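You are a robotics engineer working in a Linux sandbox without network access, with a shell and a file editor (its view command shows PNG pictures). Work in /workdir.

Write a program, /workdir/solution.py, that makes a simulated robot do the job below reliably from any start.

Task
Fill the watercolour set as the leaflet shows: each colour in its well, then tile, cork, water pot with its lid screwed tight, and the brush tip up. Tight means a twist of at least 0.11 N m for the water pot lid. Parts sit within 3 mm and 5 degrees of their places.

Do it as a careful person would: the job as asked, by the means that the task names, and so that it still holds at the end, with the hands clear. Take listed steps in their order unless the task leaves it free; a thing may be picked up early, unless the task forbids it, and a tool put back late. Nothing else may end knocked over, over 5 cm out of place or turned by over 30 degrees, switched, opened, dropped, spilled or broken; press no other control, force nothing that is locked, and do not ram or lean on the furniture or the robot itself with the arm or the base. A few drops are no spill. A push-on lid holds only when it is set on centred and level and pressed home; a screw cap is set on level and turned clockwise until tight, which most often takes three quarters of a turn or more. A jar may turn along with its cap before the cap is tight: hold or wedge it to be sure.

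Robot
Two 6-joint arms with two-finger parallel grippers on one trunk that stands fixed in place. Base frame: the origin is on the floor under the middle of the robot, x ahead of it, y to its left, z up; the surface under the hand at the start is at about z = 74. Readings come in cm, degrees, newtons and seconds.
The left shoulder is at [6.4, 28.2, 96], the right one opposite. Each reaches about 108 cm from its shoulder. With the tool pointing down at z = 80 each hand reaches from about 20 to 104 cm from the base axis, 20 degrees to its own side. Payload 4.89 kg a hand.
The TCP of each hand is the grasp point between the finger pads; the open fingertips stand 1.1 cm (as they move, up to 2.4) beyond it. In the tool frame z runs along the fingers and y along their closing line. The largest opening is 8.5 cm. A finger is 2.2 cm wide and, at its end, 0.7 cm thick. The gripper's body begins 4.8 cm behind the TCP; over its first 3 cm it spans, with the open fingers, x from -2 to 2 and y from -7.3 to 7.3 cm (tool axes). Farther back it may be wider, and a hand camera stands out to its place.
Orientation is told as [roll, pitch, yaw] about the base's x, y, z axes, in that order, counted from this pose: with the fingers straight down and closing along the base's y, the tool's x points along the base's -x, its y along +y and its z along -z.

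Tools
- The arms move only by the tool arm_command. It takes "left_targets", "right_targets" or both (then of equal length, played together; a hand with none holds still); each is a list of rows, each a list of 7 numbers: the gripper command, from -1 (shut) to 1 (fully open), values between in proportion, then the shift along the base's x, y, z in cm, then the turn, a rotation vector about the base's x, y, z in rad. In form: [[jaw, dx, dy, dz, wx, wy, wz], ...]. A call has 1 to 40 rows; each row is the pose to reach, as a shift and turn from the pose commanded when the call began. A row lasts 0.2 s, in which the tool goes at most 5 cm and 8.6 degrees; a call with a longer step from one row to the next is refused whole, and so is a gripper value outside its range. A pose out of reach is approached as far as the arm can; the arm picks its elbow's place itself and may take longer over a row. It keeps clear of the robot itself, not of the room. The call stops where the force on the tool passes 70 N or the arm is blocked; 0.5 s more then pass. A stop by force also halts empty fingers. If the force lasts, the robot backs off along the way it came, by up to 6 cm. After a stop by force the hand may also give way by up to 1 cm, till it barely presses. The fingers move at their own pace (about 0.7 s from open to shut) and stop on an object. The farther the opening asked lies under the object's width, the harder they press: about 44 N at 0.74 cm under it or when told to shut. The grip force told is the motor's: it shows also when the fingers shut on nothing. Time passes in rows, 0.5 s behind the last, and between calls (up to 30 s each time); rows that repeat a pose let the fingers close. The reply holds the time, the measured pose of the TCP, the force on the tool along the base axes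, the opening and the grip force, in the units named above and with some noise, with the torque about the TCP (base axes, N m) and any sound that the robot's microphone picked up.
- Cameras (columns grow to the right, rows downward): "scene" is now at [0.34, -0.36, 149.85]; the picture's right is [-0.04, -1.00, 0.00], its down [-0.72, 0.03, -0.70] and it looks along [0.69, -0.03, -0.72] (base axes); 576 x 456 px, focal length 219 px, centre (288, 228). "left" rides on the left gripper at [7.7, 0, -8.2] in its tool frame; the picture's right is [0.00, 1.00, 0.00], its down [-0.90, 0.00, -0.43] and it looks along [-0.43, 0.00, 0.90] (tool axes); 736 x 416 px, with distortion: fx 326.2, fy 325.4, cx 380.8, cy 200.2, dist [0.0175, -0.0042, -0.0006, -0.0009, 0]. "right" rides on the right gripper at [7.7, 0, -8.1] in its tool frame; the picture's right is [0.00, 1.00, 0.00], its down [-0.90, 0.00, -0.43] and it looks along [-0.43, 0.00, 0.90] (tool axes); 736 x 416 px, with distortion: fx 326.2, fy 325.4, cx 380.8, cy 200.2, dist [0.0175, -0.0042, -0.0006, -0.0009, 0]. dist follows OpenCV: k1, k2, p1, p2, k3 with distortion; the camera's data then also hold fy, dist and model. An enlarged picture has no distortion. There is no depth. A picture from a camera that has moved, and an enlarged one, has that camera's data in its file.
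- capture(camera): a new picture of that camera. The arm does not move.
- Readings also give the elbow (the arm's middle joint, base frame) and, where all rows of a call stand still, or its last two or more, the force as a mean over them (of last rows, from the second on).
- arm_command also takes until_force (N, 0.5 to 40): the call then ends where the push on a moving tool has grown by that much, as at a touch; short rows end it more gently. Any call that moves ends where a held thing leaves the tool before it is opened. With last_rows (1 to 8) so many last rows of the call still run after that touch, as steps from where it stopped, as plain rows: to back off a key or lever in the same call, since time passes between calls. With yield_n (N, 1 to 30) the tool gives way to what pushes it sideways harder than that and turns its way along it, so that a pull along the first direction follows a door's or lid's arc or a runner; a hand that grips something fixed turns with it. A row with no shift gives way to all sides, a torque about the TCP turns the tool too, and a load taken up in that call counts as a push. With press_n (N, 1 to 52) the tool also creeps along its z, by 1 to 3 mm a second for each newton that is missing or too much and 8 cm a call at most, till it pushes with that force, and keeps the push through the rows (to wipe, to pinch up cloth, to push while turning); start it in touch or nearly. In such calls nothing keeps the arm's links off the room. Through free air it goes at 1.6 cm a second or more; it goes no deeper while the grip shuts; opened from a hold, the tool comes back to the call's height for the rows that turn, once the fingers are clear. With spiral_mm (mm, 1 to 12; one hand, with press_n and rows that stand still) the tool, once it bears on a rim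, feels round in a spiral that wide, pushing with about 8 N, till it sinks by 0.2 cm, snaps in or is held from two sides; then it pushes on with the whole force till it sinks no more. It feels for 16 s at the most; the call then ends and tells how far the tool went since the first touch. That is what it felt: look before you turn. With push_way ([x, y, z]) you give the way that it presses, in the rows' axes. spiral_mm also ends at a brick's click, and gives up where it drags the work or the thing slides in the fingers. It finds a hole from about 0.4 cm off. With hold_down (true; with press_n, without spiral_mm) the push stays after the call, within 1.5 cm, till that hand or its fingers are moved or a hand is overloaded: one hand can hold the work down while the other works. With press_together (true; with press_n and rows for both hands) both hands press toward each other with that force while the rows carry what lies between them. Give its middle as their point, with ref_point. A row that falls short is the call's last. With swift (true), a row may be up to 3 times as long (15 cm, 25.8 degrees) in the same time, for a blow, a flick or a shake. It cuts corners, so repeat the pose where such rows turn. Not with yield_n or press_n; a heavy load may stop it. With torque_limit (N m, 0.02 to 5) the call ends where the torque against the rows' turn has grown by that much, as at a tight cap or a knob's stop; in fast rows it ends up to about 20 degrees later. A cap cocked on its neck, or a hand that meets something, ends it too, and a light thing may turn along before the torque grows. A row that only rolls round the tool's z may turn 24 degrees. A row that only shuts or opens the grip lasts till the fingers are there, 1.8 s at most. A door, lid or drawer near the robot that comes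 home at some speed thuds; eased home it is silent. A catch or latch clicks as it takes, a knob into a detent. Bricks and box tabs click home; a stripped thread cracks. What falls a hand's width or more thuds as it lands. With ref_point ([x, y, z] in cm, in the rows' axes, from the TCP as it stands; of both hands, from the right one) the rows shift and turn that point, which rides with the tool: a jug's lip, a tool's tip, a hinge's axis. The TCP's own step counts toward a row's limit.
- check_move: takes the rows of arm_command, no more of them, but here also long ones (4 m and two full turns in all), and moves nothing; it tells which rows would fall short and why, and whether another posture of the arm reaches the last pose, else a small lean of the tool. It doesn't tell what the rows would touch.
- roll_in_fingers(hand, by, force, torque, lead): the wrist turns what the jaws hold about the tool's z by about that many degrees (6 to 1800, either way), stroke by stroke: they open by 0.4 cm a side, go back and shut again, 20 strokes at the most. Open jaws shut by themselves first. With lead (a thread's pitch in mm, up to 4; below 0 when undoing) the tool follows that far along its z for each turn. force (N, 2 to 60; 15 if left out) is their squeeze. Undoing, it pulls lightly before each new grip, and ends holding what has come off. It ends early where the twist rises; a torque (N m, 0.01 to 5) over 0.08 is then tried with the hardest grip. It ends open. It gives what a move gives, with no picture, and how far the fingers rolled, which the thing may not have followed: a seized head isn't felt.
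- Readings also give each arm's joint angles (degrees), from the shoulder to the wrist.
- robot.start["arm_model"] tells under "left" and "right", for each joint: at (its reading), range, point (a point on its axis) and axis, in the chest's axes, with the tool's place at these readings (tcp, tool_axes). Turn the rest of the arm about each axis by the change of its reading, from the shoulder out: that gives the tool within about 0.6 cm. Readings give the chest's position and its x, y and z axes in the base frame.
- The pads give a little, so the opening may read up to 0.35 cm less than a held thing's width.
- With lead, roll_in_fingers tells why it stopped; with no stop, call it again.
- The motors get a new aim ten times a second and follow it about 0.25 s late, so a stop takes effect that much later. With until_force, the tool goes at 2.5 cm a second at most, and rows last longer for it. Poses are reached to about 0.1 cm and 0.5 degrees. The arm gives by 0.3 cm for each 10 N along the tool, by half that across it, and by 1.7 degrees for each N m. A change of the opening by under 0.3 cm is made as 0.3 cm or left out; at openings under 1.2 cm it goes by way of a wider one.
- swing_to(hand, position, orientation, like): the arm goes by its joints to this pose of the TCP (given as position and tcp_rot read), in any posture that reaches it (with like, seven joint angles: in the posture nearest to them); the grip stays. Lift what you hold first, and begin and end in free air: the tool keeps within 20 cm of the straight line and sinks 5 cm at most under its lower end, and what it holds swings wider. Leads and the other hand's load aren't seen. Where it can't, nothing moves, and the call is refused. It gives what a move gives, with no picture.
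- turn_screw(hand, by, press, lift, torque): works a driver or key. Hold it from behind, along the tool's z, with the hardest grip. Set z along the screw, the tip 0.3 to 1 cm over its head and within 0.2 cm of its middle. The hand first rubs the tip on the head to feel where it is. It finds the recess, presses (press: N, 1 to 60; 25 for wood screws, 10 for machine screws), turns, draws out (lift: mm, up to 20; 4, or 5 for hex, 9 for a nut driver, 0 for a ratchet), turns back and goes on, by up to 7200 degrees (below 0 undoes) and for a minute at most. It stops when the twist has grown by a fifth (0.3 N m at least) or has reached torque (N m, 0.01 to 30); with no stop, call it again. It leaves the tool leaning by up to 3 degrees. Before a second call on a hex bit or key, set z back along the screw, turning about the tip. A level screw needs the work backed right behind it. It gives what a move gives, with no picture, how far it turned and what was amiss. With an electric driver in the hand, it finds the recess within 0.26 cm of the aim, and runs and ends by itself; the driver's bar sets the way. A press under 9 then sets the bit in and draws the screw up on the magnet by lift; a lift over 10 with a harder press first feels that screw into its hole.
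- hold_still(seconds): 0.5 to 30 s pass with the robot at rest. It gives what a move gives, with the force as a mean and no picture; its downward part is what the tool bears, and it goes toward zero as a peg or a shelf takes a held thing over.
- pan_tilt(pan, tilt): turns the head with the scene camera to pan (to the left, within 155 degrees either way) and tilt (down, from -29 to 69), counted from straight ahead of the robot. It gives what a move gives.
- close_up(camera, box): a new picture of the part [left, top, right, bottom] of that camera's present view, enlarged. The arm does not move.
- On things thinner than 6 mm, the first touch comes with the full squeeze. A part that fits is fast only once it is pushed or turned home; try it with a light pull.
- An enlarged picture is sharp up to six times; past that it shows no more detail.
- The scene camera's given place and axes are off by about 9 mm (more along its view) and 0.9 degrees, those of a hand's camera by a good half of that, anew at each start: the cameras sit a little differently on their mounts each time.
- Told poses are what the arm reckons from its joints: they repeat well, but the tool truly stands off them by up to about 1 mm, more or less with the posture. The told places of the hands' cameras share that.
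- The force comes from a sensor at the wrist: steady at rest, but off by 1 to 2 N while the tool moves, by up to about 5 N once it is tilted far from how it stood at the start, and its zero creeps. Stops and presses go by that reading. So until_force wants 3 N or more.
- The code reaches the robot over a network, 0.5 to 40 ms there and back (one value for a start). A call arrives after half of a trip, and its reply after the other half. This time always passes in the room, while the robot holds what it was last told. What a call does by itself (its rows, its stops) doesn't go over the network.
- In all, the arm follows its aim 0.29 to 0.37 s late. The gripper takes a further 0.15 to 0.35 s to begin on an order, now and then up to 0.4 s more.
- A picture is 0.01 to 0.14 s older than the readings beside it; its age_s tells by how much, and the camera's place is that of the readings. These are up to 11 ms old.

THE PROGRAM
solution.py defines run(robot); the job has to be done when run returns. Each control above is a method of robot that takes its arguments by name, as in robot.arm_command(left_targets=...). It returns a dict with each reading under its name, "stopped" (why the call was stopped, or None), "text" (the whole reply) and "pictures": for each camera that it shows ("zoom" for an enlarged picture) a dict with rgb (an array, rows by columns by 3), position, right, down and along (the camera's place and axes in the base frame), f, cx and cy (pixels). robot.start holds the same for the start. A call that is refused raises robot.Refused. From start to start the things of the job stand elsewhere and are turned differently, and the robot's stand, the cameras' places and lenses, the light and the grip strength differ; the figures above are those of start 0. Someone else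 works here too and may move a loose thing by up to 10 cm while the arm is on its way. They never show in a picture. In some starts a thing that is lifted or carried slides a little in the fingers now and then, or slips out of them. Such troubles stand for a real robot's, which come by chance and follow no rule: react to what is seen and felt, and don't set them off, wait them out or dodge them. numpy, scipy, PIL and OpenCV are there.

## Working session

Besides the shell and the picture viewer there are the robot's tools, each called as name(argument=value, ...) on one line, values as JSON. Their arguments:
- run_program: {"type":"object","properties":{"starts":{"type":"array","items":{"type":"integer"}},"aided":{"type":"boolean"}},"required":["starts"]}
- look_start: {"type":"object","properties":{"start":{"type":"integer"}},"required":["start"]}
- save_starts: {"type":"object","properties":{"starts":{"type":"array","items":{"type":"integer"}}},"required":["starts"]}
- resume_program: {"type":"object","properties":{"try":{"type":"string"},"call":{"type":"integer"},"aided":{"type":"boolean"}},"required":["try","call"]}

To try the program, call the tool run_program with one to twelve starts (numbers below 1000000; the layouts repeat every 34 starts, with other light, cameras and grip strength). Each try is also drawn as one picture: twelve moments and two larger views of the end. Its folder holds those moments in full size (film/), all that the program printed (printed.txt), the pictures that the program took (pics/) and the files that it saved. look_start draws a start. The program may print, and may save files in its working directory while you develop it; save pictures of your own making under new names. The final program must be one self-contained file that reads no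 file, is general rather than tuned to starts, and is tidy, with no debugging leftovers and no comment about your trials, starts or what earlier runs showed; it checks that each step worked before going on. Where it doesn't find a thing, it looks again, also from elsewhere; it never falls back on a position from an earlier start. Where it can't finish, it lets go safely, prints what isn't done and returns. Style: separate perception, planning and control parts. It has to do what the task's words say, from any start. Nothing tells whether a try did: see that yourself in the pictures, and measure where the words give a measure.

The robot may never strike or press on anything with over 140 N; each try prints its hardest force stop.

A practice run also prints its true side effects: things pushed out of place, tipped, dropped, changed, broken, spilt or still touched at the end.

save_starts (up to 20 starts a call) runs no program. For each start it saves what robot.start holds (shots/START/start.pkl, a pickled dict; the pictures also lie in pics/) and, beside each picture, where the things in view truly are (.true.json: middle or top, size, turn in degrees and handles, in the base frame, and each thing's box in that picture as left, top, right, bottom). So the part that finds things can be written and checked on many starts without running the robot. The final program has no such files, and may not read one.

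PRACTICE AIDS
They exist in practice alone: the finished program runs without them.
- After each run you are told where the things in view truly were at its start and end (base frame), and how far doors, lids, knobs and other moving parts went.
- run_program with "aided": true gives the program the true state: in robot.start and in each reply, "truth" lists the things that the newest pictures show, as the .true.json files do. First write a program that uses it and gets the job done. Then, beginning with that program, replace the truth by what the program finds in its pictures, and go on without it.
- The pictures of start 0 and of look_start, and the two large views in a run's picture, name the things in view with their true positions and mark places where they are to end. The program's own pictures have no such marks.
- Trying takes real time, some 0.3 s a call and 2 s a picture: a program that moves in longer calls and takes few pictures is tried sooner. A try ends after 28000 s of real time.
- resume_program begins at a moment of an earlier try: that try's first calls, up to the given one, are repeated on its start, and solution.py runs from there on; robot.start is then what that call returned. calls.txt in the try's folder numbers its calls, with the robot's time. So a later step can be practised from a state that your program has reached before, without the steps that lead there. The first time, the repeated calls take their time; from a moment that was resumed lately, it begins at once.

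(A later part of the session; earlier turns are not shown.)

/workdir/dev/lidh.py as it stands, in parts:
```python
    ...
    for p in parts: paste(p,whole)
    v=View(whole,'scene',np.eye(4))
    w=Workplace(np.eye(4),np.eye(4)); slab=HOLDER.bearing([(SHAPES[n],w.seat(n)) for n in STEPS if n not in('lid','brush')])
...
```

```bash
cd /workdir && sed -i "s/View(whole,'scene',np.eye(4))/View(whole,'scene',np.eye(4),np.ones(3),[])/" dev/ends.py dev/lidh.py && python3 dev/ends.py 054; python3 dev/lidh.py 054; cat src/d2_detect.py
```

```text
054 5018:+0.3mm(0.94) 6012:+0.2mm(0.98) 6015:+0.4mm(0.99) 6034:+0.3mm(0.98) 6047:+0.1mm(0.98) 6058:+0.4mm(0.96) 6067:+0.4mm(0.98) 6079:+0.3mm(0.98) 6082:+0.2mm(0.95) 6088:+0.6mm(0.95) 6089:+0.4mm(0.96) 6110:-0.2mm(0.94)

# --------------------------------------------------------------------------------------
# Perception: finding things with no guess, naming the paints, calibrating the cameras
# --------------------------------------------------------------------------------------

def plan_view(view, centre, half, resolution):
    """The picture laid onto the level plane through `centre`; rows run along x and columns along y."""
    xs, ys = (centre[axis] + np.arange(-half[axis], half[axis], 1 / resolution) for axis in (0, 1))
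    points = np.stack([*np.meshgrid(xs, ys, indexing="ij"), np.full((len(xs), len(ys)), centre[2])], axis=-1)
    return view.sample(view.project(points)), view.inside(points), points


def find_slab(view, slab, centre, half, headings):
    """The best level pose of a slab whose middle is within `half` of `centre`, by a sweep over places and headings."""
    radius = np.ceil(np.hypot(*slab.size[:2]) / 2) + 4
    image, seen, points = plan_view(view, centre, np.add(half, radius), 5)
    rows, columns = (cv2.Sobel(image, -1, *order) / 8 for order in ((0, 1), (1, 0)))
    energy = (rows ** 2 + columns ** 2).sum(axis=2) + (0.03 * (0.15 + image.mean(axis=2))) ** 2
    field = np.dstack([(rows ** 2 - columns ** 2).sum(axis=2), 2 * (rows * columns).sum(axis=2)])
    field = field * (seen / energy)[..., None]
    field = np.ascontiguousarray(cv2.GaussianBlur(field.astype(np.float32), (0, 0), 1.5)[::2, ::2])
    side, peaks = int(5 * radius), []
    for angle in headings:
        pose = pose_of(centre, turn(Z, angle))
        edges = slab.edges(carry(inverse(pose), view.eye)).moved(pose)
        flat = view.eye + (edges.points - view.eye) * ((centre[2] - view.eye[2]) / (edges.points[:, 2:] - view.eye[2]))
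        cells = np.clip(np.round((flat - centre + radius)[:, :2] * 2.5).astype(int), 0, side - 1)
        east, north = edges.tangents[:, 0], edges.tangents[:, 1]
        template = np.zeros((side, side, 2), np.float32)
        np.add.at(template, tuple(cells.T), np.column_stack([north ** 2 - east ** 2, -2 * east * north]))
        _, score, _, (column, row) = cv2.minMaxLoc(cv2.matchTemplate(field, template, cv2.TM_CCORR))
        peaks.append((score, pose_of(points[2 * row, 2 * column] + (radius, radius, 0), pose[:3, :3])))
    peaks.sort(key=lambda peak: -peak[0])
    prior = leeway(1.5, 1.0, spin=4.0, rise=1.0)
    return max((fit_pose(slab, pose, [view], 0.7, prior) for _, pose in peaks[:5]), key=lambda fit: fit.support)


def parallelogram(outline):
    """Centre and side vectors of the parallelogram around an outline, and the share of it that the outline fills."""
    moments = cv2.moments(outline)
    spread = np.array([[moments["mu20"], moments["mu11"]], [moments["mu11"], moments["mu02"]]]) / moments["m00"]
    stretch = np.linalg.cholesky(spread + 0.05 * np.eye(2))
    corners = cv2.boxPoints(cv2.minAreaRect((outline[:, 0] @ np.linalg.inv(stretch).T).astype(np.float32))) @ stretch.T
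    sides = np.array([corners[1] - corners[0], corners[3] - corners[0]])
    return corners.mean(axis=0), sides, moments["m00"] / abs(np.linalg.det(sides))


def even_patches(view, ground):
    """Patches of even colour and of a part's size: (middle pixel, sides in pixels, fill, point near the ground)."""
    middle = view.at_height(view.size / 2, TABLE_HEIGHT)
    shrink = min(1.0, 18 / view.scale(middle))
    image = cv2.resize(view.image, None, fx=shrink, fy=shrink, interpolation=cv2.INTER_AREA)
    image = cv2.GaussianBlur(image, (0, 0), 0.7)
    slope = np.sqrt(sum((cv2.Sobel(image, -1, *order) ** 2).sum(axis=2) for order in ((0, 1), (1, 0)))) / 8
    slope /= 0.15 + image.mean(axis=2)
    patches = []
    for level in (0.08, 0.05, 0.03, 0.018, 0.011):
        even = cv2.morphologyEx((slope < level).astype(np.uint8), cv2.MORPH_OPEN, np.ones((3, 3), np.uint8))
        outlines, nesting = cv2.findContours(even, cv2.RETR_CCOMP, cv2.CHAIN_APPROX_SIMPLE)
        for outline, links in zip(outlines, nesting[0] if outlines else ()):
            area = cv2.contourArea(outline)
            if links[3] >= 0 or not 50 < area < 40000 or area < 0.75 * cv2.contourArea(cv2.convexHull(outline)):
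                continue
            centre, sides, fill = parallelogram(cv2.convexHull(outline))
            widths = abs(np.linalg.det(sides)) / np.linalg.norm(sides[::-1], axis=1)
            centre, sides = (centre + 0.5) / shrink - 0.5, sides * (1 + 3.2 / widths)[:, None] / shrink
            point = view.at_height(centre, TABLE_HEIGHT + 2.0)
            near = 1.5 / shrink
            known = any(np.abs(centre - other[0]).max() < near and
                        abs(abs(np.linalg.det(sides) / np.linalg.det(other[1])) - 1) < 0.15 for other in patches)
            floor = None if known else ground(point)
            if floor is not None:
                patches.append((centre, sides, fill, view.at_height(centre, floor + 1.4)))
    return patches


def standing_on_ground(view, shape, pose, ground):
    """The pose slid along the line of sight till the shape rests on the ground."""
    for _ in range(2):
        middle = middle_of(shape, pose)
        floor = ground(middle)
        if floor is None:
            return None
        pose = shifted(pose, view.at_height(view.project(middle), floor + sag_of(shape, pose[:3, :3])) - middle)
    return pose


def poses_for_patch(view, shape, patch, ground):
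    """Resting poses of a shape in which one of its faces would show as the patch."""
    centre, sides, fill, point = patch
    ray = view.rays(centre)
    rim = view.rays(centre + np.vstack([sides, -sides]) / 2)
    rim *= np.linalg.norm(point - view.eye) / (rim @ ray)[:, None]
    spans = rim[:2] - rim[2:]
    for face, order, sign in itertools.product(shape.faces, ((0, 1), (1, 0)), (1, -1)):
        if (fill > 0.9 or order[0]) if face.oval else fill < 0.8:
            continue
        flat = (spans[list(order)] / face.size[:, None]).T
        _, scales, ways = np.linalg.svd(flat)
        if not 0.82 < scales[0] < 1.16 or scales[1] < 0.25 * scales[0]:
            continue
        axes = flat / scales[0] + sign * np.sqrt(1 - (scales[1] / scales[0]) ** 2) * np.outer(ray, ways[1])
        axes[:, 1] *= -np.sign(np.cross(*axes.T) @ ray)
        frame = pose_of(point, np.column_stack([axes, np.cross(*axes.T)]))
        upright = abs(face.frame[2, 2]) > 0.5
        spins = (0, 22, 45, 68) if face.oval and shape is POT else (0,) if upright else (0, 180)
        for spin in spins:
            pose = frame @ pose_of(rotation=turn(Z, spin)) @ inverse(face.frame)
            if pose[2, 2] > 0.79 or np.abs(pose[2, :2]).max() > 0.96 or (shape is PAN and pose[2, 2] < -0.9):
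                pose = standing_on_ground(view, shape, pose, ground)
                if pose is not None:
                    yield pose


def poses_for_brush(view, ground):
    """Lying poses of the brush along long teal patches."""
    red, green, blue = view.balanced(view.blurred(1.0)).transpose(2, 0, 1)
    teal = (np.minimum(green, blue) > 1.35 * red + 0.02) & (green > 0.7 * blue)
    teal = cv2.morphologyEx(teal.astype(np.uint8), cv2.MORPH_CLOSE, np.ones((5, 5), np.uint8))
    for outline in cv2.findContours(teal, cv2.RETR_EXTERNAL, cv2.CHAIN_APPROX_NONE)[0]:
        floor = ground(view.at_height(outline[:, 0].mean(axis=0), TABLE_HEIGHT + 2.0))
        if len(outline) < 30 or floor is None:
            continue
        points = view.at_height(outline[:, 0], floor + 1.0)
        centre = points.mean(axis=0)
        way = np.linalg.svd(points - centre, full_matrices=False)[2][0]
        along = (points - centre) @ way
        if 5.5 < np.ptp(along) < 10.5:
            for sign in (1, -1):
                butt = centre + way * (along.max() + along.min()) / 2 - sign * way * BRUSH.profile[3, 0] / 2
                yield pose_of(butt, align(Z, sign * way))


def face_colour(view, face, pose):
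    """The colour of a face, or None if the picture doesn't show it."""
    spots = carry(pose, face.spots())
    spots = Edges(spots, spots, spots).only(view.inside(spots)).past(view.eye, view.screens).points
    if len(spots) < 10 or unit(view.eye - spots[0]) @ (pose @ face.frame)[:3, 2] < 0.2:
        return None
    return view.balanced(np.median(view.sample(view.project(spots), 1.0), axis=0))


def brightness_around(view, shape, pose):
    """How bright the ground is around a part."""
    ring = Edges.circle(middle_of(shape, pose), 0.8 * shape.size.max(), 1.0).points
    return np.median(view.balanced(view.sample(view.project(ring), 1.0)).mean(axis=1))


def overturned(pose):
    """The pose of a pan that fills the same space the other way up."""
    return pose @ pose_of(Z * PAN.size[2], turn(X, 180))


def painted_bottom(view, shape, pose):
    """Whether what is taken for the upturned bottom of a pan is plainly darker than its rim, as only paint is."""
    shares = paint_of(view, overturned(pose)) if shape is PAN and pose[2, 2] < -0.7 else None
    return shares is not None and shares.mean() < 0.8


def colours_agree(view, shape, pose):
    """Whether the picture shows the shape's own colours at that pose."""
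    if shape is BRUSH:
        return True
    for like in likenesses(shape, pose)[:4]:
        for face in shape.faces:
            colour = face_colour(view, face, like)
            if colour is None or (shape is PAN and face is shape.faces[0]):
                continue
            red, green, blue = colour + 0.02
            side = (like @ face.frame)[2, 2] < 0.7
            if shape is LID:
                agrees = blue > 1.25 * red and blue > 1.15 * green
            elif shape is CORK:
                agrees = red > (1.6 if side else 1.9) * blue and red > 1.1 * green
            elif shape is POT:
                agrees = red < (1.3 if side else 1.12) * green and 0.6 * green < blue < 1.3 * green
            else:
                agrees = max(red, green, blue) < (1.9 if side else 1.35) * min(red, green, blue)
                agrees &= side or colour.mean() > 0.6 * brightness_around(view, shape, pose)
            if not agrees:
                return False
    return True


class Sighting:
    """A shape seen at a pose, and how well the picture bears that out."""

    def __init__(self, shape, fit):
        self.shape, self.pose, self.support = shape, fit.pose, fit.support
        self.middle = middle_of(shape, fit.pose)
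        self.score = fit.support + 0.15 * (fit.pose[2, 2] > 0.75 or shape is BRUSH)


def overlap(first, second):
    """Whether two things (with shape and pose) would stand in one another."""
    return any(one.shape.body.moved(one.pose).distance(middle_of(other.shape, other.pose)) < 0.5
               for one, other in ((first, second), (second, first)))


def shows_seated(view, pixel, box):
    """Whether a pixel looks at a box that stands in a well."""
    return box.hides(view.eye, view.at_height([pixel], box.pose[2, 3] - box.half[2] + WELL_DEPTH))[0]


def detect(view, shapes, ground, screens=(), seated=()):
    """The parts that a picture shows, apart from those whose boxes are given as seated.

    `ground` gives the height under a point, or None outside the workplace.
    """
    patches = [patch for patch in even_patches(view, ground)
               if not any(shows_seated(view, patch[0], box) for box in seated)]
    sightings = []
    for shape in shapes:
        guesses = poses_for_brush(view, ground) if shape is BRUSH else (
            pose for patch in patches for pose in poses_for_patch(view, shape, patch, ground))
        for guess in guesses:
            if not colours_agree(view, shape, guess) or rough_support(view, shape, guess) < 0.55:
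                continue
            fit = fit_pose(shape, guess, [view], 0.35, leeway(0.7, 6.0, spin=10.0, rise=0.3), screens)
            if painted_bottom(view, shape, fit.pose):
                fit.pose = overturned(fit.pose)
            whole = view.inside(shape.body.moved(fit.pose).corners(), margin=-10).all()
            resting = fit.pose[2, 2] > 0.82 or np.abs(fit.pose[2, :3]).max() > 0.93 or shape is BRUSH
            if fit.support > 0.55 and whole and resting and colours_agree(view, shape, fit.pose):
                sightings.append(Sighting(shape, fit))
    kept = []
    for sighting in sorted(sightings, key=lambda sighting: -sighting.score):
        if not any(overlap(sighting, other) for other in kept):
            kept.append(sighting)
    return kept


def measure_part(shape, pose, views, ground, screens):
    """The fit that best explains several close views of a part that lies near a pose."""
    guesses = [pose]
    for view in views:
        guesses += [sighting.pose for sighting in detect(view, [shape], ground, screens)
                    if np.linalg.norm(sighting.middle - middle_of(shape, pose)) < 2.5]
    if shape is PAN and pose[2, 2] < 0.7:
        guesses += [overturned(guess) for guess in guesses]
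    sightings = [Sighting(shape, fit_pose(shape, guess, views, 0.5, screens=screens)) for guess in guesses]
    enough = all if shape is PAN else any
    sightings = [one for one in sightings if enough(colours_agree(view, shape, one.pose) for view in views)
                 and not all(painted_bottom(view, shape, one.pose) for view in views)]
    if not sightings:
        return Fit(pose)
    pose = fit_pose(shape, max(sightings, key=lambda one: one.score).pose, views, 0.15, screens=screens).pose
    # The arm's postures disagree by about a millimetre, so each view is judged after a small refit of its own.
    refits = [fit_pose(shape, pose, [view], 0.15, leeway(0.05, 0.3), screens) for view in views]
    return Fit(pose, [share for refit in refits for share in refit.supports])


def rough_support(view, shape, pose):
    """The share of a shape's edge points that have an edge of the picture somewhere near."""
    edges = view.edges_of(shape, pose)
    if len(edges.points) < 20:
        return 0.0
    return Matches(view, edges, max(2.0, 0.3 * view.scale(edges.points[0]))).weights.mean()


def paint_of(view, pose):
    """A pan's paint colour as a share of the white of the rim right beside it, or None if it doesn't show."""
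    rim = PAN.rim.moved(pose)
    rim = rim.only(view.inside(rim.points)).past(view.eye, view.screens + [PAN.cake.moved(pose)])
    if len(rim.points) < 10 or unit(view.eye - pose[:3, 3]) @ pose[:3, 2] < 0.25:
        return None
    across = view.sample(view.project(rim.points[:, None] + np.linspace(-0.07, 0.07, 5)[:, None] * rim.bright[:, None]))
    whites = across[np.arange(len(across)), across.sum(axis=2).argmax(axis=1)]
    paints = view.sample(view.project(rim.points - 0.33 * rim.bright + 2 * PAN.cake.half[2] * pose[:3, 2]), 1.0)
    shares = paints / np.maximum(whites, 0.05)
    darker = np.argsort(shares.sum(axis=1))[len(shares) // 6:len(shares) // 2 + 1]
    return np.median(shares[darker], axis=0)


def paint_misfits(colour, gain_spread):
    """For each paint, how badly it explains a colour, allowing for the light's strength and for glare."""
    gains = np.exp(np.linspace(-3, 3, 25) * gain_spread)[:, None, None, None]
    glares = np.linspace(0, 0.55, 12)[:, None, None]
    shown = gains * (np.array(list(PAINTS.values())) ** 2.2 + glares ** 2.2) ** (1 / 2.2)
    misfit = (((shown - colour) / 0.05) ** 2).sum(axis=-1)
    misfit += (np.log(gains[..., 0]) / gain_spread) ** 2 + (glares[..., 0] / 0.2) ** 2
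    return misfit.min(axis=(0, 1))


def find_clutter(view, board):
    """Boxes around big coloured things that lie on the table beside the board, such as a cloth."""
    centre = board[:3, 3] * (1, 1, 0) + Z * (TABLE_HEIGHT + 1.0)
    image, seen, points = plan_view(view, centre, (18, 64), 2)
    table = carry(board, [(x, y, -BOARD_SIZE[2]) for x in range(-30, -17, 2) for y in range(-30, 31, 2)])
    image = image / np.median(view.sample(view.project(table), 2.4), axis=0)
    beside = np.abs(carry(inverse(board), points)[..., 1]) > BOARD_SIZE[1] / 2 + 1
    coloured = (image.max(axis=2) > 1.7 * image.min(axis=2) + 0.05) & seen & beside
    coloured = cv2.morphologyEx(coloured.astype(np.uint8), cv2.MORPH_OPEN, np.ones((9, 9), np.uint8))
    boxes = []
    for outline in cv2.findContours(coloured, cv2.RETR_EXTERNAL, cv2.CHAIN_APPROX_SIMPLE)[0]:
        if cv2.contourArea(outline) > 250:
            border = points[outline[:, 0, 1], outline[:, 0, 0]]
            boxes.append(Box.between(border.min(axis=0) + (2, 2, -1), border.max(axis=0) + (-2, -2, 5)))
    return boxes


def holder_as_told(view, centre, half, headings):
    """A fit of the holder by a camera that isn't calibrated yet, to which it may seem higher or lower than it is."""
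    for share in (0, 0.04, -0.04, 0.08, -0.08):
        rough = find_slab(view, HOLDER, centre + share * (view.eye - centre) * Z, half, headings)
        fit = fit_pose(HOLDER, rough.pose, [view], 0.15, leeway(2.0, 3.0))
        if fit.support > 0.6:
            break
    return fit


def find_board(view, holder, headings):
    """A rough fit of the board under the holder: where its outline takes in the most wood, and the share of that."""
    cells = np.stack(np.meshgrid(np.arange(-26, 27), np.arange(-70, 71), [0], indexing="ij"), axis=-1)[:, :, 0]
    fits = []
    for angle in headings:
        points = carry(pose_of(holder[:3, 3] - Z * HOLDER_SIZE[2], turn(Z, angle)), cells)
        red, _, blue = view.balanced(view.sample(view.project(points), 1.0)).transpose(2, 0, 1) + 0.02
        wooden = (red > 1.25 * blue) & (red < 2.2 * blue) & view.inside(points)
        shares = cv2.blur(wooden.astype(np.float32), np.int32(BOARD_SIZE[1::-1]), borderType=cv2.BORDER_CONSTANT)
        _, share, _, (column, row) = cv2.minMaxLoc(shares)
        fits.append(Fit(pose_of(points[row, column], turn(Z, angle)), [share]))
    return max(fits, key=lambda fit: fit.support)


def measure_board(view, rough, level):
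    """The pose of the board, whose top is at a known level: the best of several fits near a rough pose."""
    found = find_slab(view, BOARD, np.r_[rough[:2, 3], level], (4, 4), heading(rough) + np.arange(-3, 4)).pose
    found = pose_of(view.at_height(view.project(found[:3, 3]), level), turn(Z, heading(found)))
    prior = leeway(1.0, 0.1, spin=2.0, rise=0.05)
    fits = [fit_pose(BOARD, found @ pose_of(x * X, turn(Z, angle)), [view], 0.5, prior)
            for x, angle in itertools.product((0, -0.6, 0.6), (0, -1, 1))]
    return levelled(max(fits, key=lambda fit: fit.support).pose, level)


def calibrate(views, fits, guess):
    """The holder's pose and each camera's mount, from fits of the holder in single views."""
    cameras = sorted({view.camera for view in views})
    weights = [np.linalg.cholesky(np.linalg.inv(np.linalg.inv(fit.information) + np.linalg.inv(leeway(0.04, 0.06)))).T
               for fit in fits]
    spreads = [np.repeat([0.9, 0.016] if camera == "scene" else [0.5, 0.009], 3) for camera in cameras]

    def unpack(values):
        mounts = {camera: nudged(np.eye(4), step) for camera, step in zip(cameras, values[4:].reshape(-1, 6))}
        return nudged(guess, np.r_[values[:3], 0, 0, values[3]]), mounts

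    def errors(values):
        holder, mounts = unpack(values)
        seen = [weight @ step_between(fit.pose, view.pose @ inverse(mounts[view.camera]) @ inverse(view.told) @ holder)
                for view, fit, weight in zip(views, fits, weights)]
        height = holder[2, 3] - HOLDER_TOP
        return np.r_[np.concatenate(seen), values[4:] / np.concatenate(spreads), height / 0.04]

    return unpack(least_squares(errors, np.zeros(4 + 6 * len(cameras)), loss="soft_l1", f_scale=2.0, x_scale="jac").x)


def colour_gains(views, holder):
    """Gains for red, green and blue that take out a camera's colour cast, from its views of the holder's wood."""
    spots = carry(holder, list(itertools.product(range(-8, 9), range(-13, 14), [0])))
    colours = np.vstack([view.sample(view.project(spots[view.inside(spots)]), 1.0) for view in views])
    gains = WOOD / np.median(colours, axis=0)
    return gains / gains.mean()
```

View /workdir/pics/m.png

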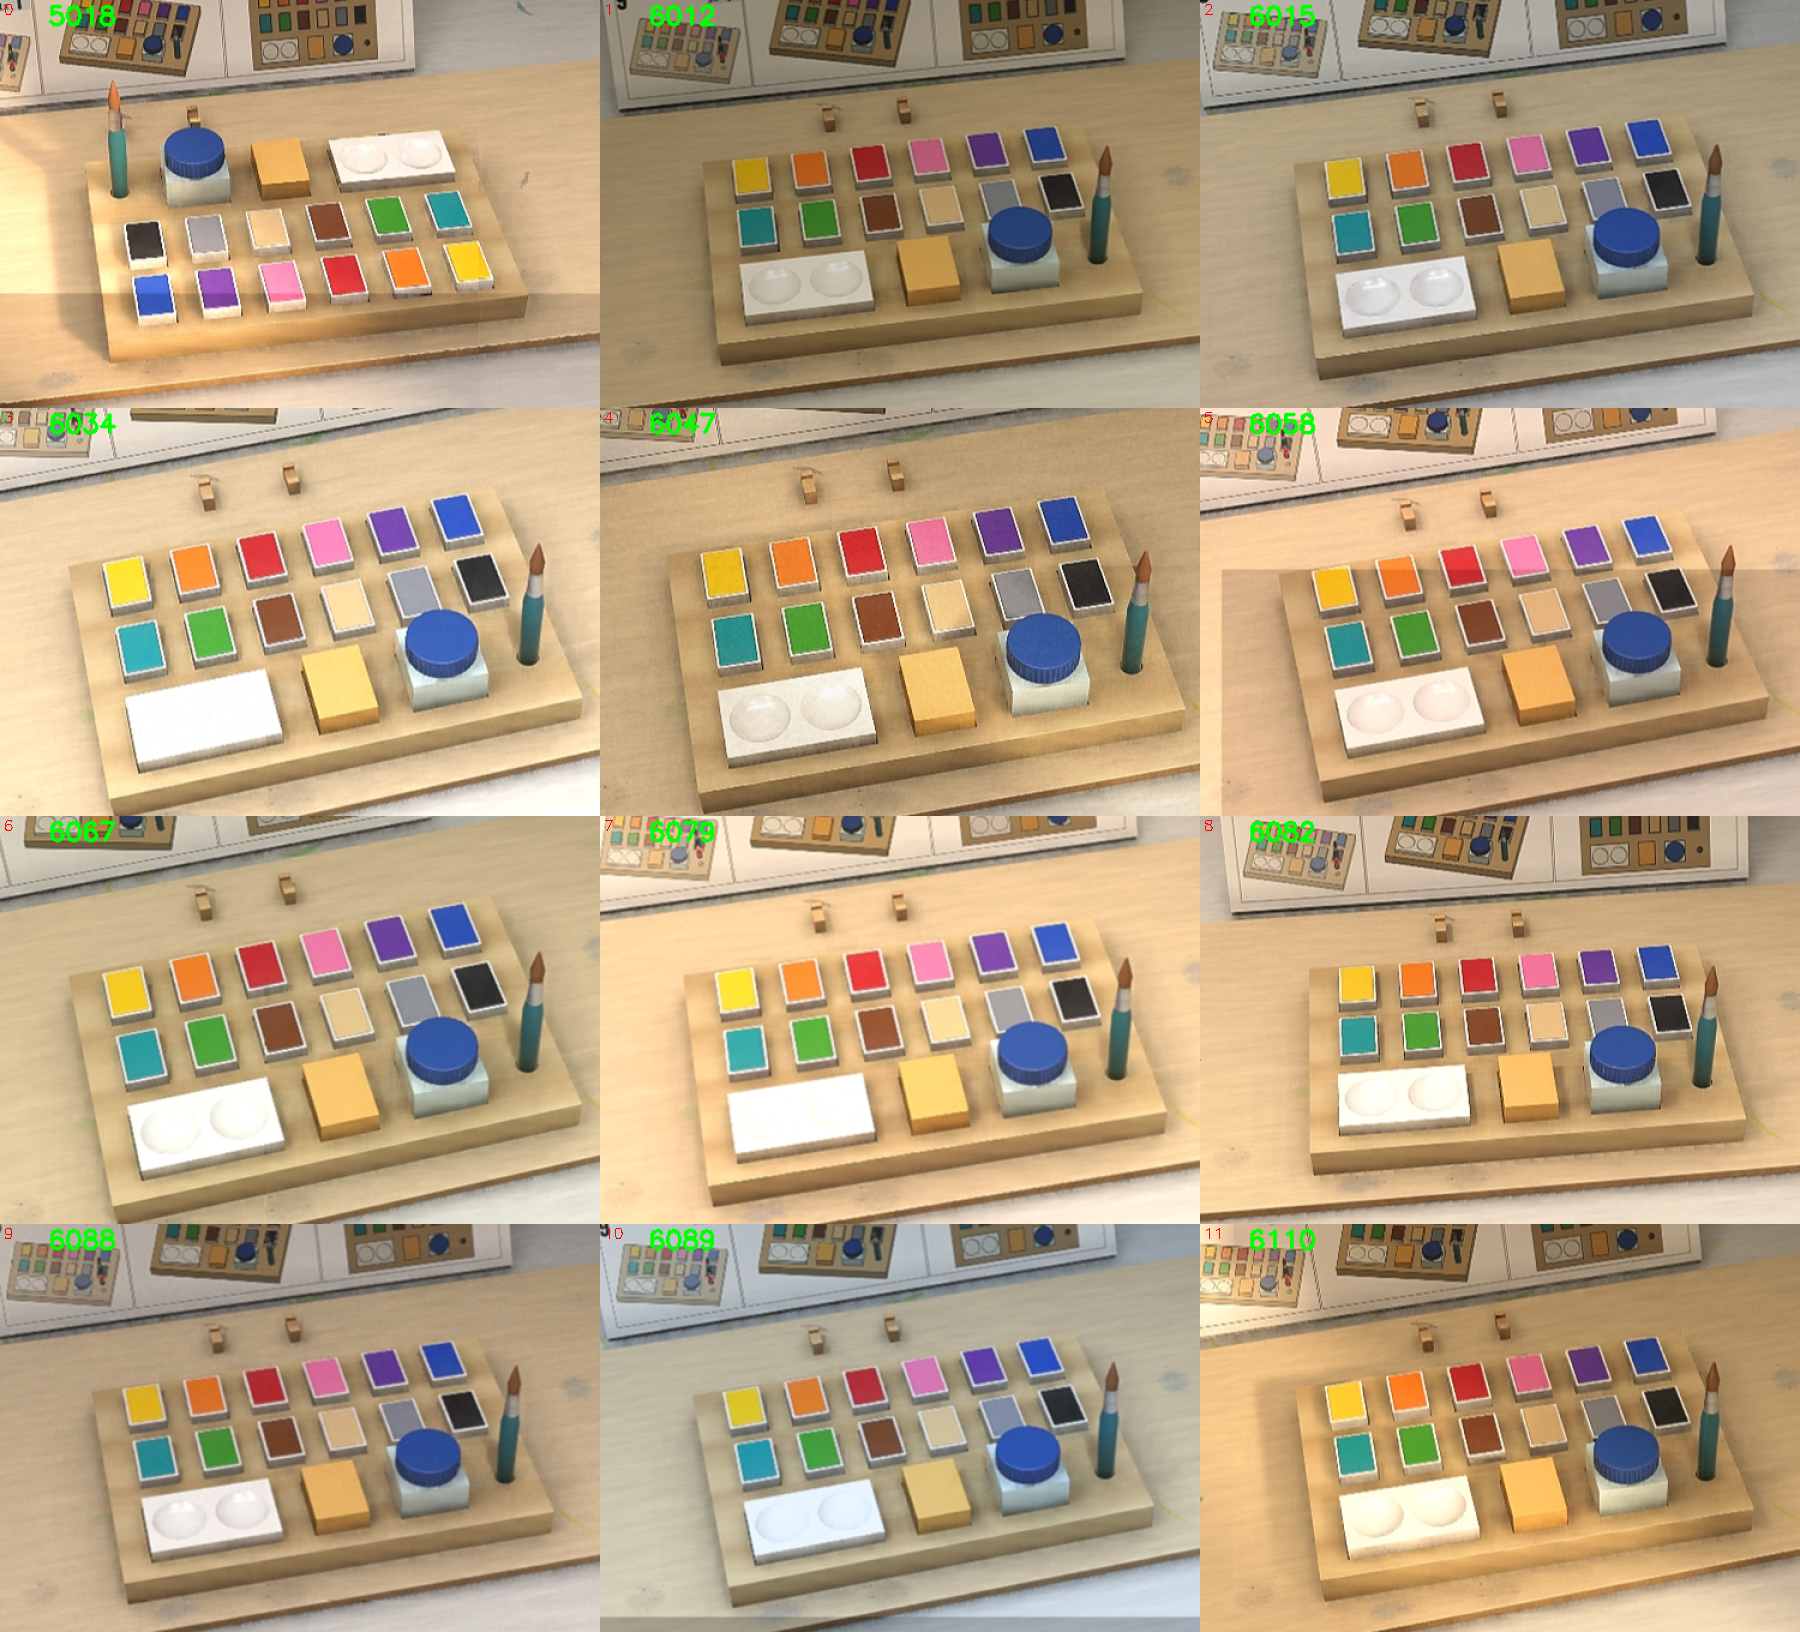

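```bash
cd /workdir; cat src/g_rig.py; sed -n 1,300p src/h_job.py
```

```text
# --------------------------------------------------------------------------------------
# Control: the robot's arms and cameras
# --------------------------------------------------------------------------------------

SIDES = ("right", "left")


class Setback(Exception):
    """A step didn't work as planned; the robot has to look again."""


class Rig:
    """The robot: its latest readings, its calibrated cameras and its moves."""

    def __init__(self, robot):
        self.robot, self.readings = robot, robot.start
        pictures = robot.start["pictures"]
        self.lenses = dict(pictures)
        self.linkages = {side: Linkage(robot.start, side) for side in SIDES}
        self.cameras = {side: inverse(self.tool(side)) @ told_pose(pictures[side]) for side in SIDES}
        self.mounts = {camera: np.eye(4) for camera in pictures}
        self.gains = {camera: np.ones(3) for camera in pictures}
        self.openings = {side: MAX_OPENING for side in SIDES}
        self.held_width = dict.fromkeys(SIDES)
        self.held_offsets = {side: [] for side in SIDES}
        self.aims = {side: self.tool(side) for side in SIDES}

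    def tool(self, side):
        rotation = Rotation.from_euler("xyz", self.readings[side + "_tcp_rot"], degrees=True).as_matrix()
        return pose_of(self.readings[side + "_position"], rotation @ TOOL_DOWN)

    def opening(self, side):
        return self.readings[side + "_grip_width"]

    def grip_centre(self, side):
        """Where along the closing line a hand's camera sees the middle of held parts, and how sure that is (cm)."""
        seen = self.held_offsets[side]
        return np.median(seen or [0.0]), max(0.06 / (1 + len(seen)), 0.01)

    def call(self, control, **arguments):
        """Runs a control that gives readings, and tells why it stopped early, if it did."""
        try:
            self.readings = getattr(self.robot, control)(**arguments)
        except self.robot.Refused as refusal:
            raise Setback(f"the robot refused {control}: {refusal}") from refusal
        return self.readings["stopped"]

    def twist(self, side):
        """The torque with which the work resists a clockwise turn."""
        return self.readings[side + "_moment"][2]

    def follow(self, side, poses, **options):
        """Moves the tool through poses, a row for each; tells why it stopped early, if it did.

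        Rows count from the pose last commanded, which isn't told: `aims` follows it, drawn toward the readings.
        """
        jaw = 2 * self.openings[side] / MAX_OPENING - 1
        while poses:
            origin, count = self.aims[side], 1
            while count < min(len(poses), 40) and gap_between(origin, poses[count])[1] < 160:
                count += 1
            rows = [[jaw] + step_between(origin, pose).tolist() for pose in poses[:count]]
            stopped = self.call("arm_command", **{side + "_targets": rows}, **options)
            self.aims[side], poses = poses[count - 1], poses[count:]
            if stopped or "press_n" in options:
                self.aims[side] = self.tool(side)
                return stopped
        error = step_between(self.aims[side], self.tool(side))
        self.aims[side] = nudged(self.aims[side], error * (0.3 if np.linalg.norm(error[:3]) < 0.12 else 1.0))
        return None

    def move(self, side, corners, opening=None, stride=4.5, settle=2, **options):
        """Moves the tool through corner poses, in rows no longer than a stride."""
        if opening is not None:
            self.openings[side] = float(np.clip(opening, 0, MAX_OPENING))
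        poses, last = [], self.aims[side]
        for corner in corners:
            if max(gap_between(last, corner)) > 1e-3:
                poses += poses[-1:] + self.linkages[side].steps(last, corner, stride)
                last = corner
        return self.follow(side, poses + [last] * settle, **options)

    def lift(self, side, height):
        return self.move(side, [shifted(self.aims[side], height * Z)], stride=0.75)

    def draw_back(self, side, length):
        return self.move(side, [self.aims[side] @ pose_of(-Z * length)], stride=1.2)

    def set_jaws(self, side, opening):
        self.move(side, [], opening, settle=3)

    def screens(self):
        """Boxes around the fingers of both hands."""
        boxes = []
        for side in SIDES:
            width = self.held_width[side]
            screens = finger_screens(self.opening(side), 0.15) if width is None else finger_screens(width, -0.06)
            boxes += [box.moved(self.tool(side)) for box in screens]
        return boxes

    def view(self, picture, camera):
        return View(picture, camera, self.mounts[camera], self.gains[camera], self.screens())

    def tool_in(self, view):
        """The tool's pose at the moment of a hand camera's picture."""
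        return view.told @ inverse(self.cameras[view.camera])

    def look(self, camera):
        picture = self.robot.capture(camera=camera)["pictures"][camera]
        self.lenses[camera] = picture
        return self.view(picture, camera)

    def frame_of(self, camera, points):
        """The box, in a camera's plain picture, around some points."""
        lens = self.lenses[camera]
        pose = told_pose(lens) if camera == "scene" else self.tool(camera) @ self.cameras[camera]
        local = carry(inverse(pose @ self.mounts[camera]), points)
        pixels = lens["f"] * local[:, :2] / np.maximum(local[:, 2:], 1.0) + (lens["cx"], lens["cy"])
        return pixels.min(axis=0), pixels.max(axis=0)

    def enlarged(self, camera, centre, zoom):
        size = np.array(self.lenses[camera]["rgb"].shape[1::-1])
        half = np.floor(size / zoom / 2)
        centre = np.round(np.clip(centre, half, size - half))
        box = [int(value) for value in np.r_[centre - half, centre + half]]
        return self.robot.close_up(camera=camera, box=box)["pictures"]["zoom"]

    def look_at(self, camera, box, most=4.0):
        """An enlarged picture that shows a whole box."""
        low, high = self.frame_of(camera, box.corners())
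        zoom = np.clip((self.lenses[camera]["rgb"].shape[1::-1] / (high - low)).min(), 1.1, most)
        return self.view(self.enlarged(camera, (low + high) / 2, zoom), camera)

    def panorama(self, corners, focal):
        """One sharp picture of an area, pieced together from enlarged pictures of the head camera."""
        self.look("scene")
        lens = self.lenses["scene"]
        size = np.array(lens["rgb"].shape[1::-1])
        zoom = min(6.0, focal / lens["f"])
        low, high = (np.clip(corner, 0, size) for corner in self.frame_of("scene", corners))
        piece = size / zoom
        counts = np.maximum(np.ceil((high - low) / (piece - 4)), 1).astype(int)
        centres = map(np.linspace, low + piece / 2 - 1, high - piece / 2 + 1, counts)
        width, height = ((high - low) * zoom).astype(int).tolist()
        whole = dict(lens, f=lens["f"] * zoom, cx=(lens["cx"] - low[0]) * zoom, cy=(lens["cy"] - low[1]) * zoom,
                     rgb=np.zeros((height, width, 3), np.uint8))
        for centre in itertools.product(*centres):
            paste(self.enlarged("scene", np.array(centre), zoom), whole)
        return self.view(whole, "scene")

    def face(self, point):
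        """Turns the head toward a point."""
        way = point - told_pose(self.lenses["scene"])[:3, 3]
        pan, tilt = np.degrees([np.arctan2(way[1], way[0]), np.arctan2(-way[2], np.hypot(*way[:2]))])
        self.call("pan_tilt", pan=float(pan), tilt=float(tilt))

# --------------------------------------------------------------------------------------
# Control: the job, step by step
# --------------------------------------------------------------------------------------

SWEEP = ((10, 0), (10, 19), (10, 38), (-8, 38), (-8, 19), (-8, 0), (-8, -19), (10, -19), (10, -38), (-8, -38),
         (-26, -38), (-26, -19), (-26, 0), (-26, 19), (-26, 38))


class Load:
    """A part in a hand: its pose in the tool frame, and its width between the pads, now and once it lies square."""

    def __init__(self, side, thing, name, in_hand, width, narrowest):
        self.side, self.thing, self.name, self.shape = side, thing, name, thing.shape
        self.in_hand, self.width, self.narrowest = in_hand, width, narrowest

    def tool_for(self, pose):
        return pose @ inverse(self.in_hand)


class Job:
    """Runs the leaflet's steps. One arm works at a time; the other waits at the side."""

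    def __init__(self, robot):
        self.rig = Rig(robot)
        self.place = self.planner = self.load = self.working = None
        self.setbacks = 0

    # Moving about

    def parking_pose(self, side):
        outward = self.rig.linkages[side].outward
        return pose_of((36, 54 * outward, 108), turn(Z, 20 * outward) @ TOOL_DOWN)

    def park(self):
        side = self.working
        if side:
            try:
                self.travel(side, self.parking_pose(side))
            except Setback:
                self.rig.lift(side, 12)
                self.rig.move(side, [self.parking_pose(side)], stride=3.0)
            self.working = None

    def travel(self, side, goal, opening=None):
        """Takes a hand, with what it holds, to a pose."""
        if self.working != side:
            self.park()
        self.working = side
        rig, load = self.rig, self.load
        if load:
            spheres = np.vstack([hand_spheres(load.width), load_spheres(load.shape, load.in_hand)])
        else:
            spheres = hand_spheres(max(rig.opening(side), opening or 0))
        corners = self.planner.path(side, rig.aims[side], goal, spheres, load and load.thing)
        if corners is None:
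            raise Setback("there is no free path")
        stopped = rig.move(side, corners, opening, 3.5 if load else 4.5)
        if stopped or gap_between(rig.tool(side), goal)[0] > 0.6:
            raise Setback(f"the hand didn't arrive ({stopped})")

    # Getting to know the workplace

    def start(self):
        rig = self.rig
        for side in SIDES:
            rig.move(side, [self.parking_pose(side)])
        self.working = None
        self.place = Workplace(*self.find_set())
        self.planner = Planner(rig.linkages, rig.cameras, self.place)
        rig.face(self.place.board[:3, 3] - 10 * X)
        overview = self.overview()
        self.calibrate(overview)
        self.take_stock(overview)
        self.search(STEPS)

    def find_set(self):
        """Rough poses of the board and the holder; the head looks round till it sees them."""
        for azimuth in (0, -35, 35, -70, 70):
            centre = turn(Z, azimuth) @ (72, 0, HOLDER_TOP)
            self.rig.face(centre)
            view = self.rig.panorama(Box(pose_of(centre, turn(Z, azimuth)), (33, 66, 0)).corners(), 650)
            holder = holder_as_told(view, centre, (28, 45), range(0, 360, 3))
            note("find_set", holder.support)
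            if holder.support > 0.6:
                view.gains = colour_gains([view], holder.pose)
                board = find_board(view, holder.pose, np.arange(-45, 45) + azimuth)
                note("find_board", board.support, board.pose)
                if board.support > 0.6:
                    return levelled(board.pose, HOLDER_TOP - HOLDER_SIZE[2]), levelled(holder.pose, HOLDER_TOP)
        raise Setback("the holder isn't in sight")

    def overview(self):
        area = Box.between((-40, -52, 0), (26, 52, 2)).moved(self.place.board)
        return self.rig.panorama(area.corners(), 1250)

    def calibrate(self, overview):
        """Finds how the cameras sit on their mounts and how they tint their pictures, from views of the holder."""
        rig, place = self.rig, self.place
        views = [overview]
        for side in SIDES:
            for tool in self.planner.calibration_views(side):
                self.travel(side, tool)
                views.append(rig.look_at(side, HOLDER.body.moved(place.holder).grown(-2 * (X + Y)), most=1.5))
        headings = heading(place.holder) + np.arange(-45, 46, 3)
        seen = [(view, holder_as_told(view, place.holder[:3, 3], (13, 13), headings)) for view in views]
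        note("calibration", [round(fit.support, 2) for _, fit in seen])
        seen = [(view, fit) for view, fit in seen if fit.support > 0.6]
        if {view.camera for view, _ in seen} != set(rig.mounts):
            raise Setback("a camera doesn't show the holder")
        holder, mounts = calibrate(*zip(*seen), levelled(seen[-1][1].pose))
        rig.mounts.update(mounts)
        for camera in mounts:
            rig.gains[camera] = colour_gains([view for view, _ in seen if view.camera == camera], holder)
        note("gains", rig.gains)
        overview.pose, overview.gains = overview.told @ rig.mounts["scene"], rig.gains["scene"]
        rough = find_board(overview, holder, heading(place.board) + np.arange(-5, 6))
        place.board = measure_board(overview, rough.pose, holder[2, 3] - HOLDER_SIZE[2])
        place.move_holder(holder)
        note("holder", holder[:3, 3], heading(holder), "board", place.board[:3, 3], heading(place.board))

    def take_stock(self, view):
        """Brings the list of things up to date from an overview. Seated parts are doubted only at the end,
        as till then a part that has slipped may lie over them."""
        place, finished = self.place, not self.undone()
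        place.clutter, place.unnamed = find_clutter(view, place.board), []
        for thing in list(place.things):
            if not thing.seated_as and place.support_of(thing, view) < 0.55:
                note("gone", thing)
                place.things.remove(thing)
            elif finished and place.support_of(thing, view) < 0.4:
                note("gone", thing, thing.seated_as)
                thing.seated_as = None
        self.add_sightings(view)

    def add_sightings(self, view):
        place, things = self.place, []
        seated = [thing.shape.body.moved(thing.pose).grown(0.1) for thing in place.things
                  if thing.seated_as and thing.shape is not POT and place.support_of(thing, view) > 0.6]
        for sighting in detect(view, [shape for shape in KINDS if place.wanted(shape)], place.ground, seated=seated):
            things.append(Thing(sighting.shape, sighting.pose, sighting.support))
            things[-1].note_paint(view, close=False)
        place.add(things)
        note("seen", [(name, thing, thing.support, thing.misfit(name)) for name, thing in place.naming().items() if thing in things])
        note("dropped", [(thing, thing.support) for thing in things if thing in place.unnamed], "explained", len(seated), sum(bool(t.seated_as) for t in place.things))

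    def survey(self):
        """Looks over the whole workplace again, with the arms out of the way."""
        self.park()
        view = self.overview()
        self.refind_holder(view)
        self.take_stock(view)

    def refind_holder(self, view):
        """Follows the holder if a picture shows that it has been moved."""
        place = self.place
        slab, level = place.filled_holder(), place.holder[2, 3]
        here = fit_pose(slab, place.holder, [view], 0.3, leeway(0.3, 0.2, spin=1.0, rise=0.05))
        if here.support < 0.7:
            rough = find_slab(view, slab, place.holder[:3, 3], (14, 14), heading(place.holder) + np.arange(-60, 61, 3))
            there = fit_pose(slab, levelled(rough.pose, level), [view], 0.7, leeway(1.0, 0.2, spin=3.0, rise=0.05))
            note("refind holder", here.support, there.support, there.pose[:3, 3])
            here = there if there.support > here.support + 0.1 else here
        if here.support > 0.55 and max(gap_between(here.pose, place.holder)) > 0.3:
            place.move_holder(here.pose)

    def look_down(self, point):
        """Looks for parts around a point with a hand's camera, after each setback from another side."""
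        side_on = turn(Z, 110 * self.setbacks) @ X
        options = [(strain + 1.5 * (side != self.working) + 3 * direction @ side_on, side, tool) for side in SIDES
                   for tool, direction, strain in self.planner.viewpoints(side, point, (32,), (12, 28), (-30, 0, 30))]
        if options:
            _, side, tool = min(options, key=lambda option: option[0])
            self.travel(side, tool, MAX_OPENING)
            self.add_sightings(self.rig.look_at(side, Box(pose_of(point), (11, 16, 1))))

    def search(self, names):
        """Looks closely at doubtful sightings, and over the whole workplace, till the named parts are found."""
        place = self.place
        spots = [place.holder[:3, 3]] + [carry(place.board, (x, y, 0)) for x, y in SWEEP]
        while spots and place.missing(names):
            missing = place.missing(names)
            doubtful = [thing for name, thing in place.naming().items() if name in missing and thing.doubts < 2]
            if doubtful:
                self.inspect(doubtful[0], *self.planner.nearest_arm(doubtful[0]))
            else:
                self.look_down(spots.pop(0))

    # Taking a part

    def inspect(self, thing, side, tool):
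        """Measures a part from two directions; tells the pictures that it used, or None if the part isn't there."""
        place, views = self.place, []
        for viewpoint in self.planner.inspection_views(side, thing, tool):
            self.travel(side, viewpoint, MAX_OPENING)
            views.append(self.rig.look_at(side, thing.shape.body.moved(thing.pose).grown(2.2), most=3.0))
        fit = measure_part(thing.shape, thing.pose, views, place.ground, place.screens_around(thing))
        note("inspect", thing, fit.supports, Thing(thing.shape, fit.pose, 0))
        faint = len(fit.supports) < 2 or min(fit.supports) < 0.3 or fit.support < 0.6 - 0.05 * min(thing.doubts, 3)
        if faint or place.is_seated(thing.shape, fit.pose):
            place.refute(thing)
            return None
        thing.pose, thing.support, thing.inspected = fit.pose, 1.0, True
        for view in views:
            thing.note_paint(view, close=True)
        note("colours", sorted((round(thing.misfit(name)), name) for name in PAINTS)[:2])
        return views

    def grasp(self, thing, name, transfer, views):
        """Closes the fingers on a part, after a last look from just above it."""
        rig, side, shape, grip = self.rig, transfer.side, thing.shape, transfer.grip
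        self.travel(side, transfer.tool @ pose_of(-Z * STAND_OFF), transfer.opening)
        view = rig.look_at(side, shape.body.moved(thing.pose).grown(1.0), most=2.0)
        screens = self.place.screens_around(thing)
        views = [other for other in views if other.camera == side] + [view]
        fit = fit_pose(shape, thing.pose, views, 0.2, leeway(0.1, 0.5), screens)
        last = fit_pose(shape, fit.pose, [view], 0.2, leeway(0.1, 0.2, spin=1.0, rise=0.02), screens)
        note("last look", fit.supports, last.support, step_between(thing.pose, last.pose))
        if last.support < 0.45:
            raise Setback("the part isn't where it was measured")
        tool = nearest_likeness(shape, last.pose, thing.pose) @ inverse(thing.pose) @ transfer.tool
        thing.pose = tool @ inverse(grip.pose)
        thing.note_paint(view, close=True)
        if self.place.naming().get(name) is not thing:
            raise Setback("the pan shows another paint from close by")
        if rig.move(side, [tool @ pose_of(-Z * (STAND_OFF - 0.5)), tool], stride=0.5, until_force=6.0):
            raise Setback("a finger touched something on the way down")
        rig.set_jaws(side, grip.width - SQUEEZE)
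        note("gripped", rig.opening(side), grip.width, rig.readings[side + "_grasp_force"], step_between(tool, rig.tool(side)))
        width = float(np.clip(rig.opening(side), grip.width, grip.span))
        if not -0.45 < rig.opening(side) - width < 0.3:
            rig.set_jaws(side, transfer.opening)
            raise Setback("the fingers didn't close on the part")
        turned = grip.skew * (grip.span - width) / max(grip.span - grip.width, 1e-6)
        middle = pose_of(shape.body.pose[:3, 3])
        in_hand = inverse(rig.tool(side)) @ thing.pose @ nudged(middle, np.r_[0, 0, 0, turned]) @ inverse(middle)
        in_hand[1, 3] += rig.grip_centre(side)[0] - middle_of(shape, in_hand)[1]
        self.load = Load(side, thing, name, in_hand, width, grip.width)
        rig.held_width[side] = width

    def draw_out(self, thing, drag):
        """Draws a part that leaves the fingers too little room toward the open, with their shut tips on its top."""
        rig, side = self.rig, drag.side
        note("drag", thing, side, drag.first, step_between(drag.first, drag.last))
        self.place.shunned.clear()
        rig.set_jaws(side, 0.0)
        self.travel(side, shifted(drag.first, 1.5 * Z))
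        touched = rig.move(side, [shifted(drag.first, -0.6 * Z)], stride=0.15, settle=1, until_force=4.0)
        note("touch", bool(touched), step_between(drag.first, rig.tool(side)), rig.force(side))
        if not touched or rig.tool(side)[2, 3] > drag.first[2, 3] + 0.5:
            raise Setback("the fingertips don't meet the part's top")
        level, stroke = rig.tool(side)[2, 3], (drag.last - drag.first)[:3, 3]
        count = int(np.ceil(np.linalg.norm(stroke) / 2.0))
        for _ in range(count):
            goal = shifted(rig.aims[side], stroke / count)
            rig.move(side, [goal], stride=0.25, press_n=DRAG_PRESS, push_way=[0.0, 0.0, -1.0])
            note("dragged", step_between(drag.last, rig.tool(side)), rig.force(side))
            if rig.tool(side)[2, 3] < level - 0.4:
                raise Setback("the fingertips slid off the part")
        rig.lift(side, STAND_OFF)
        thing.pose = drag.outcome

    def held_pose(self):
        return self.rig.tool(self.load.side) @ self.load.in_hand

    def holding(self):
        load = self.load
        return load is not None and load.narrowest - 0.45 < self.rig.opening(load.side) < load.width + 0.3

    def check_hold(self):
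        if not self.holding():
            raise Setback("the part has slipped out")

    def measure_load(self, view):
        """Finds how the part sits in the fingers; tells whether the picture shows that."""
        self.check_hold()
        rig, load, tool = self.rig, self.load, self.rig.tool_in(view)
        pads, holder = Z * (fingertip(load.width) - 0.6), HOLDER.body.moved(self.place.holder).grown(-0.05)
        fit = fit_in_hand(load.shape, tool, load.in_hand, pads, rig.grip_centre(load.side)[1], view, [holder])
        note("in hand", fit.supports, step_between(load.in_hand, inverse(tool) @ fit.pose), rig.grip_centre(load.side))
        if fit.support > 0.45:
            load.in_hand = nearest_likeness(load.shape, inverse(tool) @ fit.pose, load.in_hand)
        if fit.support > 0.7:
            rig.held_offsets[load.side].append(middle_of(load.shape, load.in_hand)[1])
        load.thing.pose = tool @ load.in_hand
        return fit.support > 0.45

    # Putting a part down

    def let_go(self, room):
        """Opens the fingers and draws the hand back."""
        rig, load = self.rig, self.load
        load.thing.pose = self.held_pose()
        rig.set_jaws(load.side, load.width + room)
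        self.load, rig.held_width[load.side] = None, None
        rig.draw_back(load.side, STAND_OFF)

    def set_down(self, ups):
        """Sets the held part down on free, flat ground, with one of some axes up."""
        rig, load = self.rig, self.load
```

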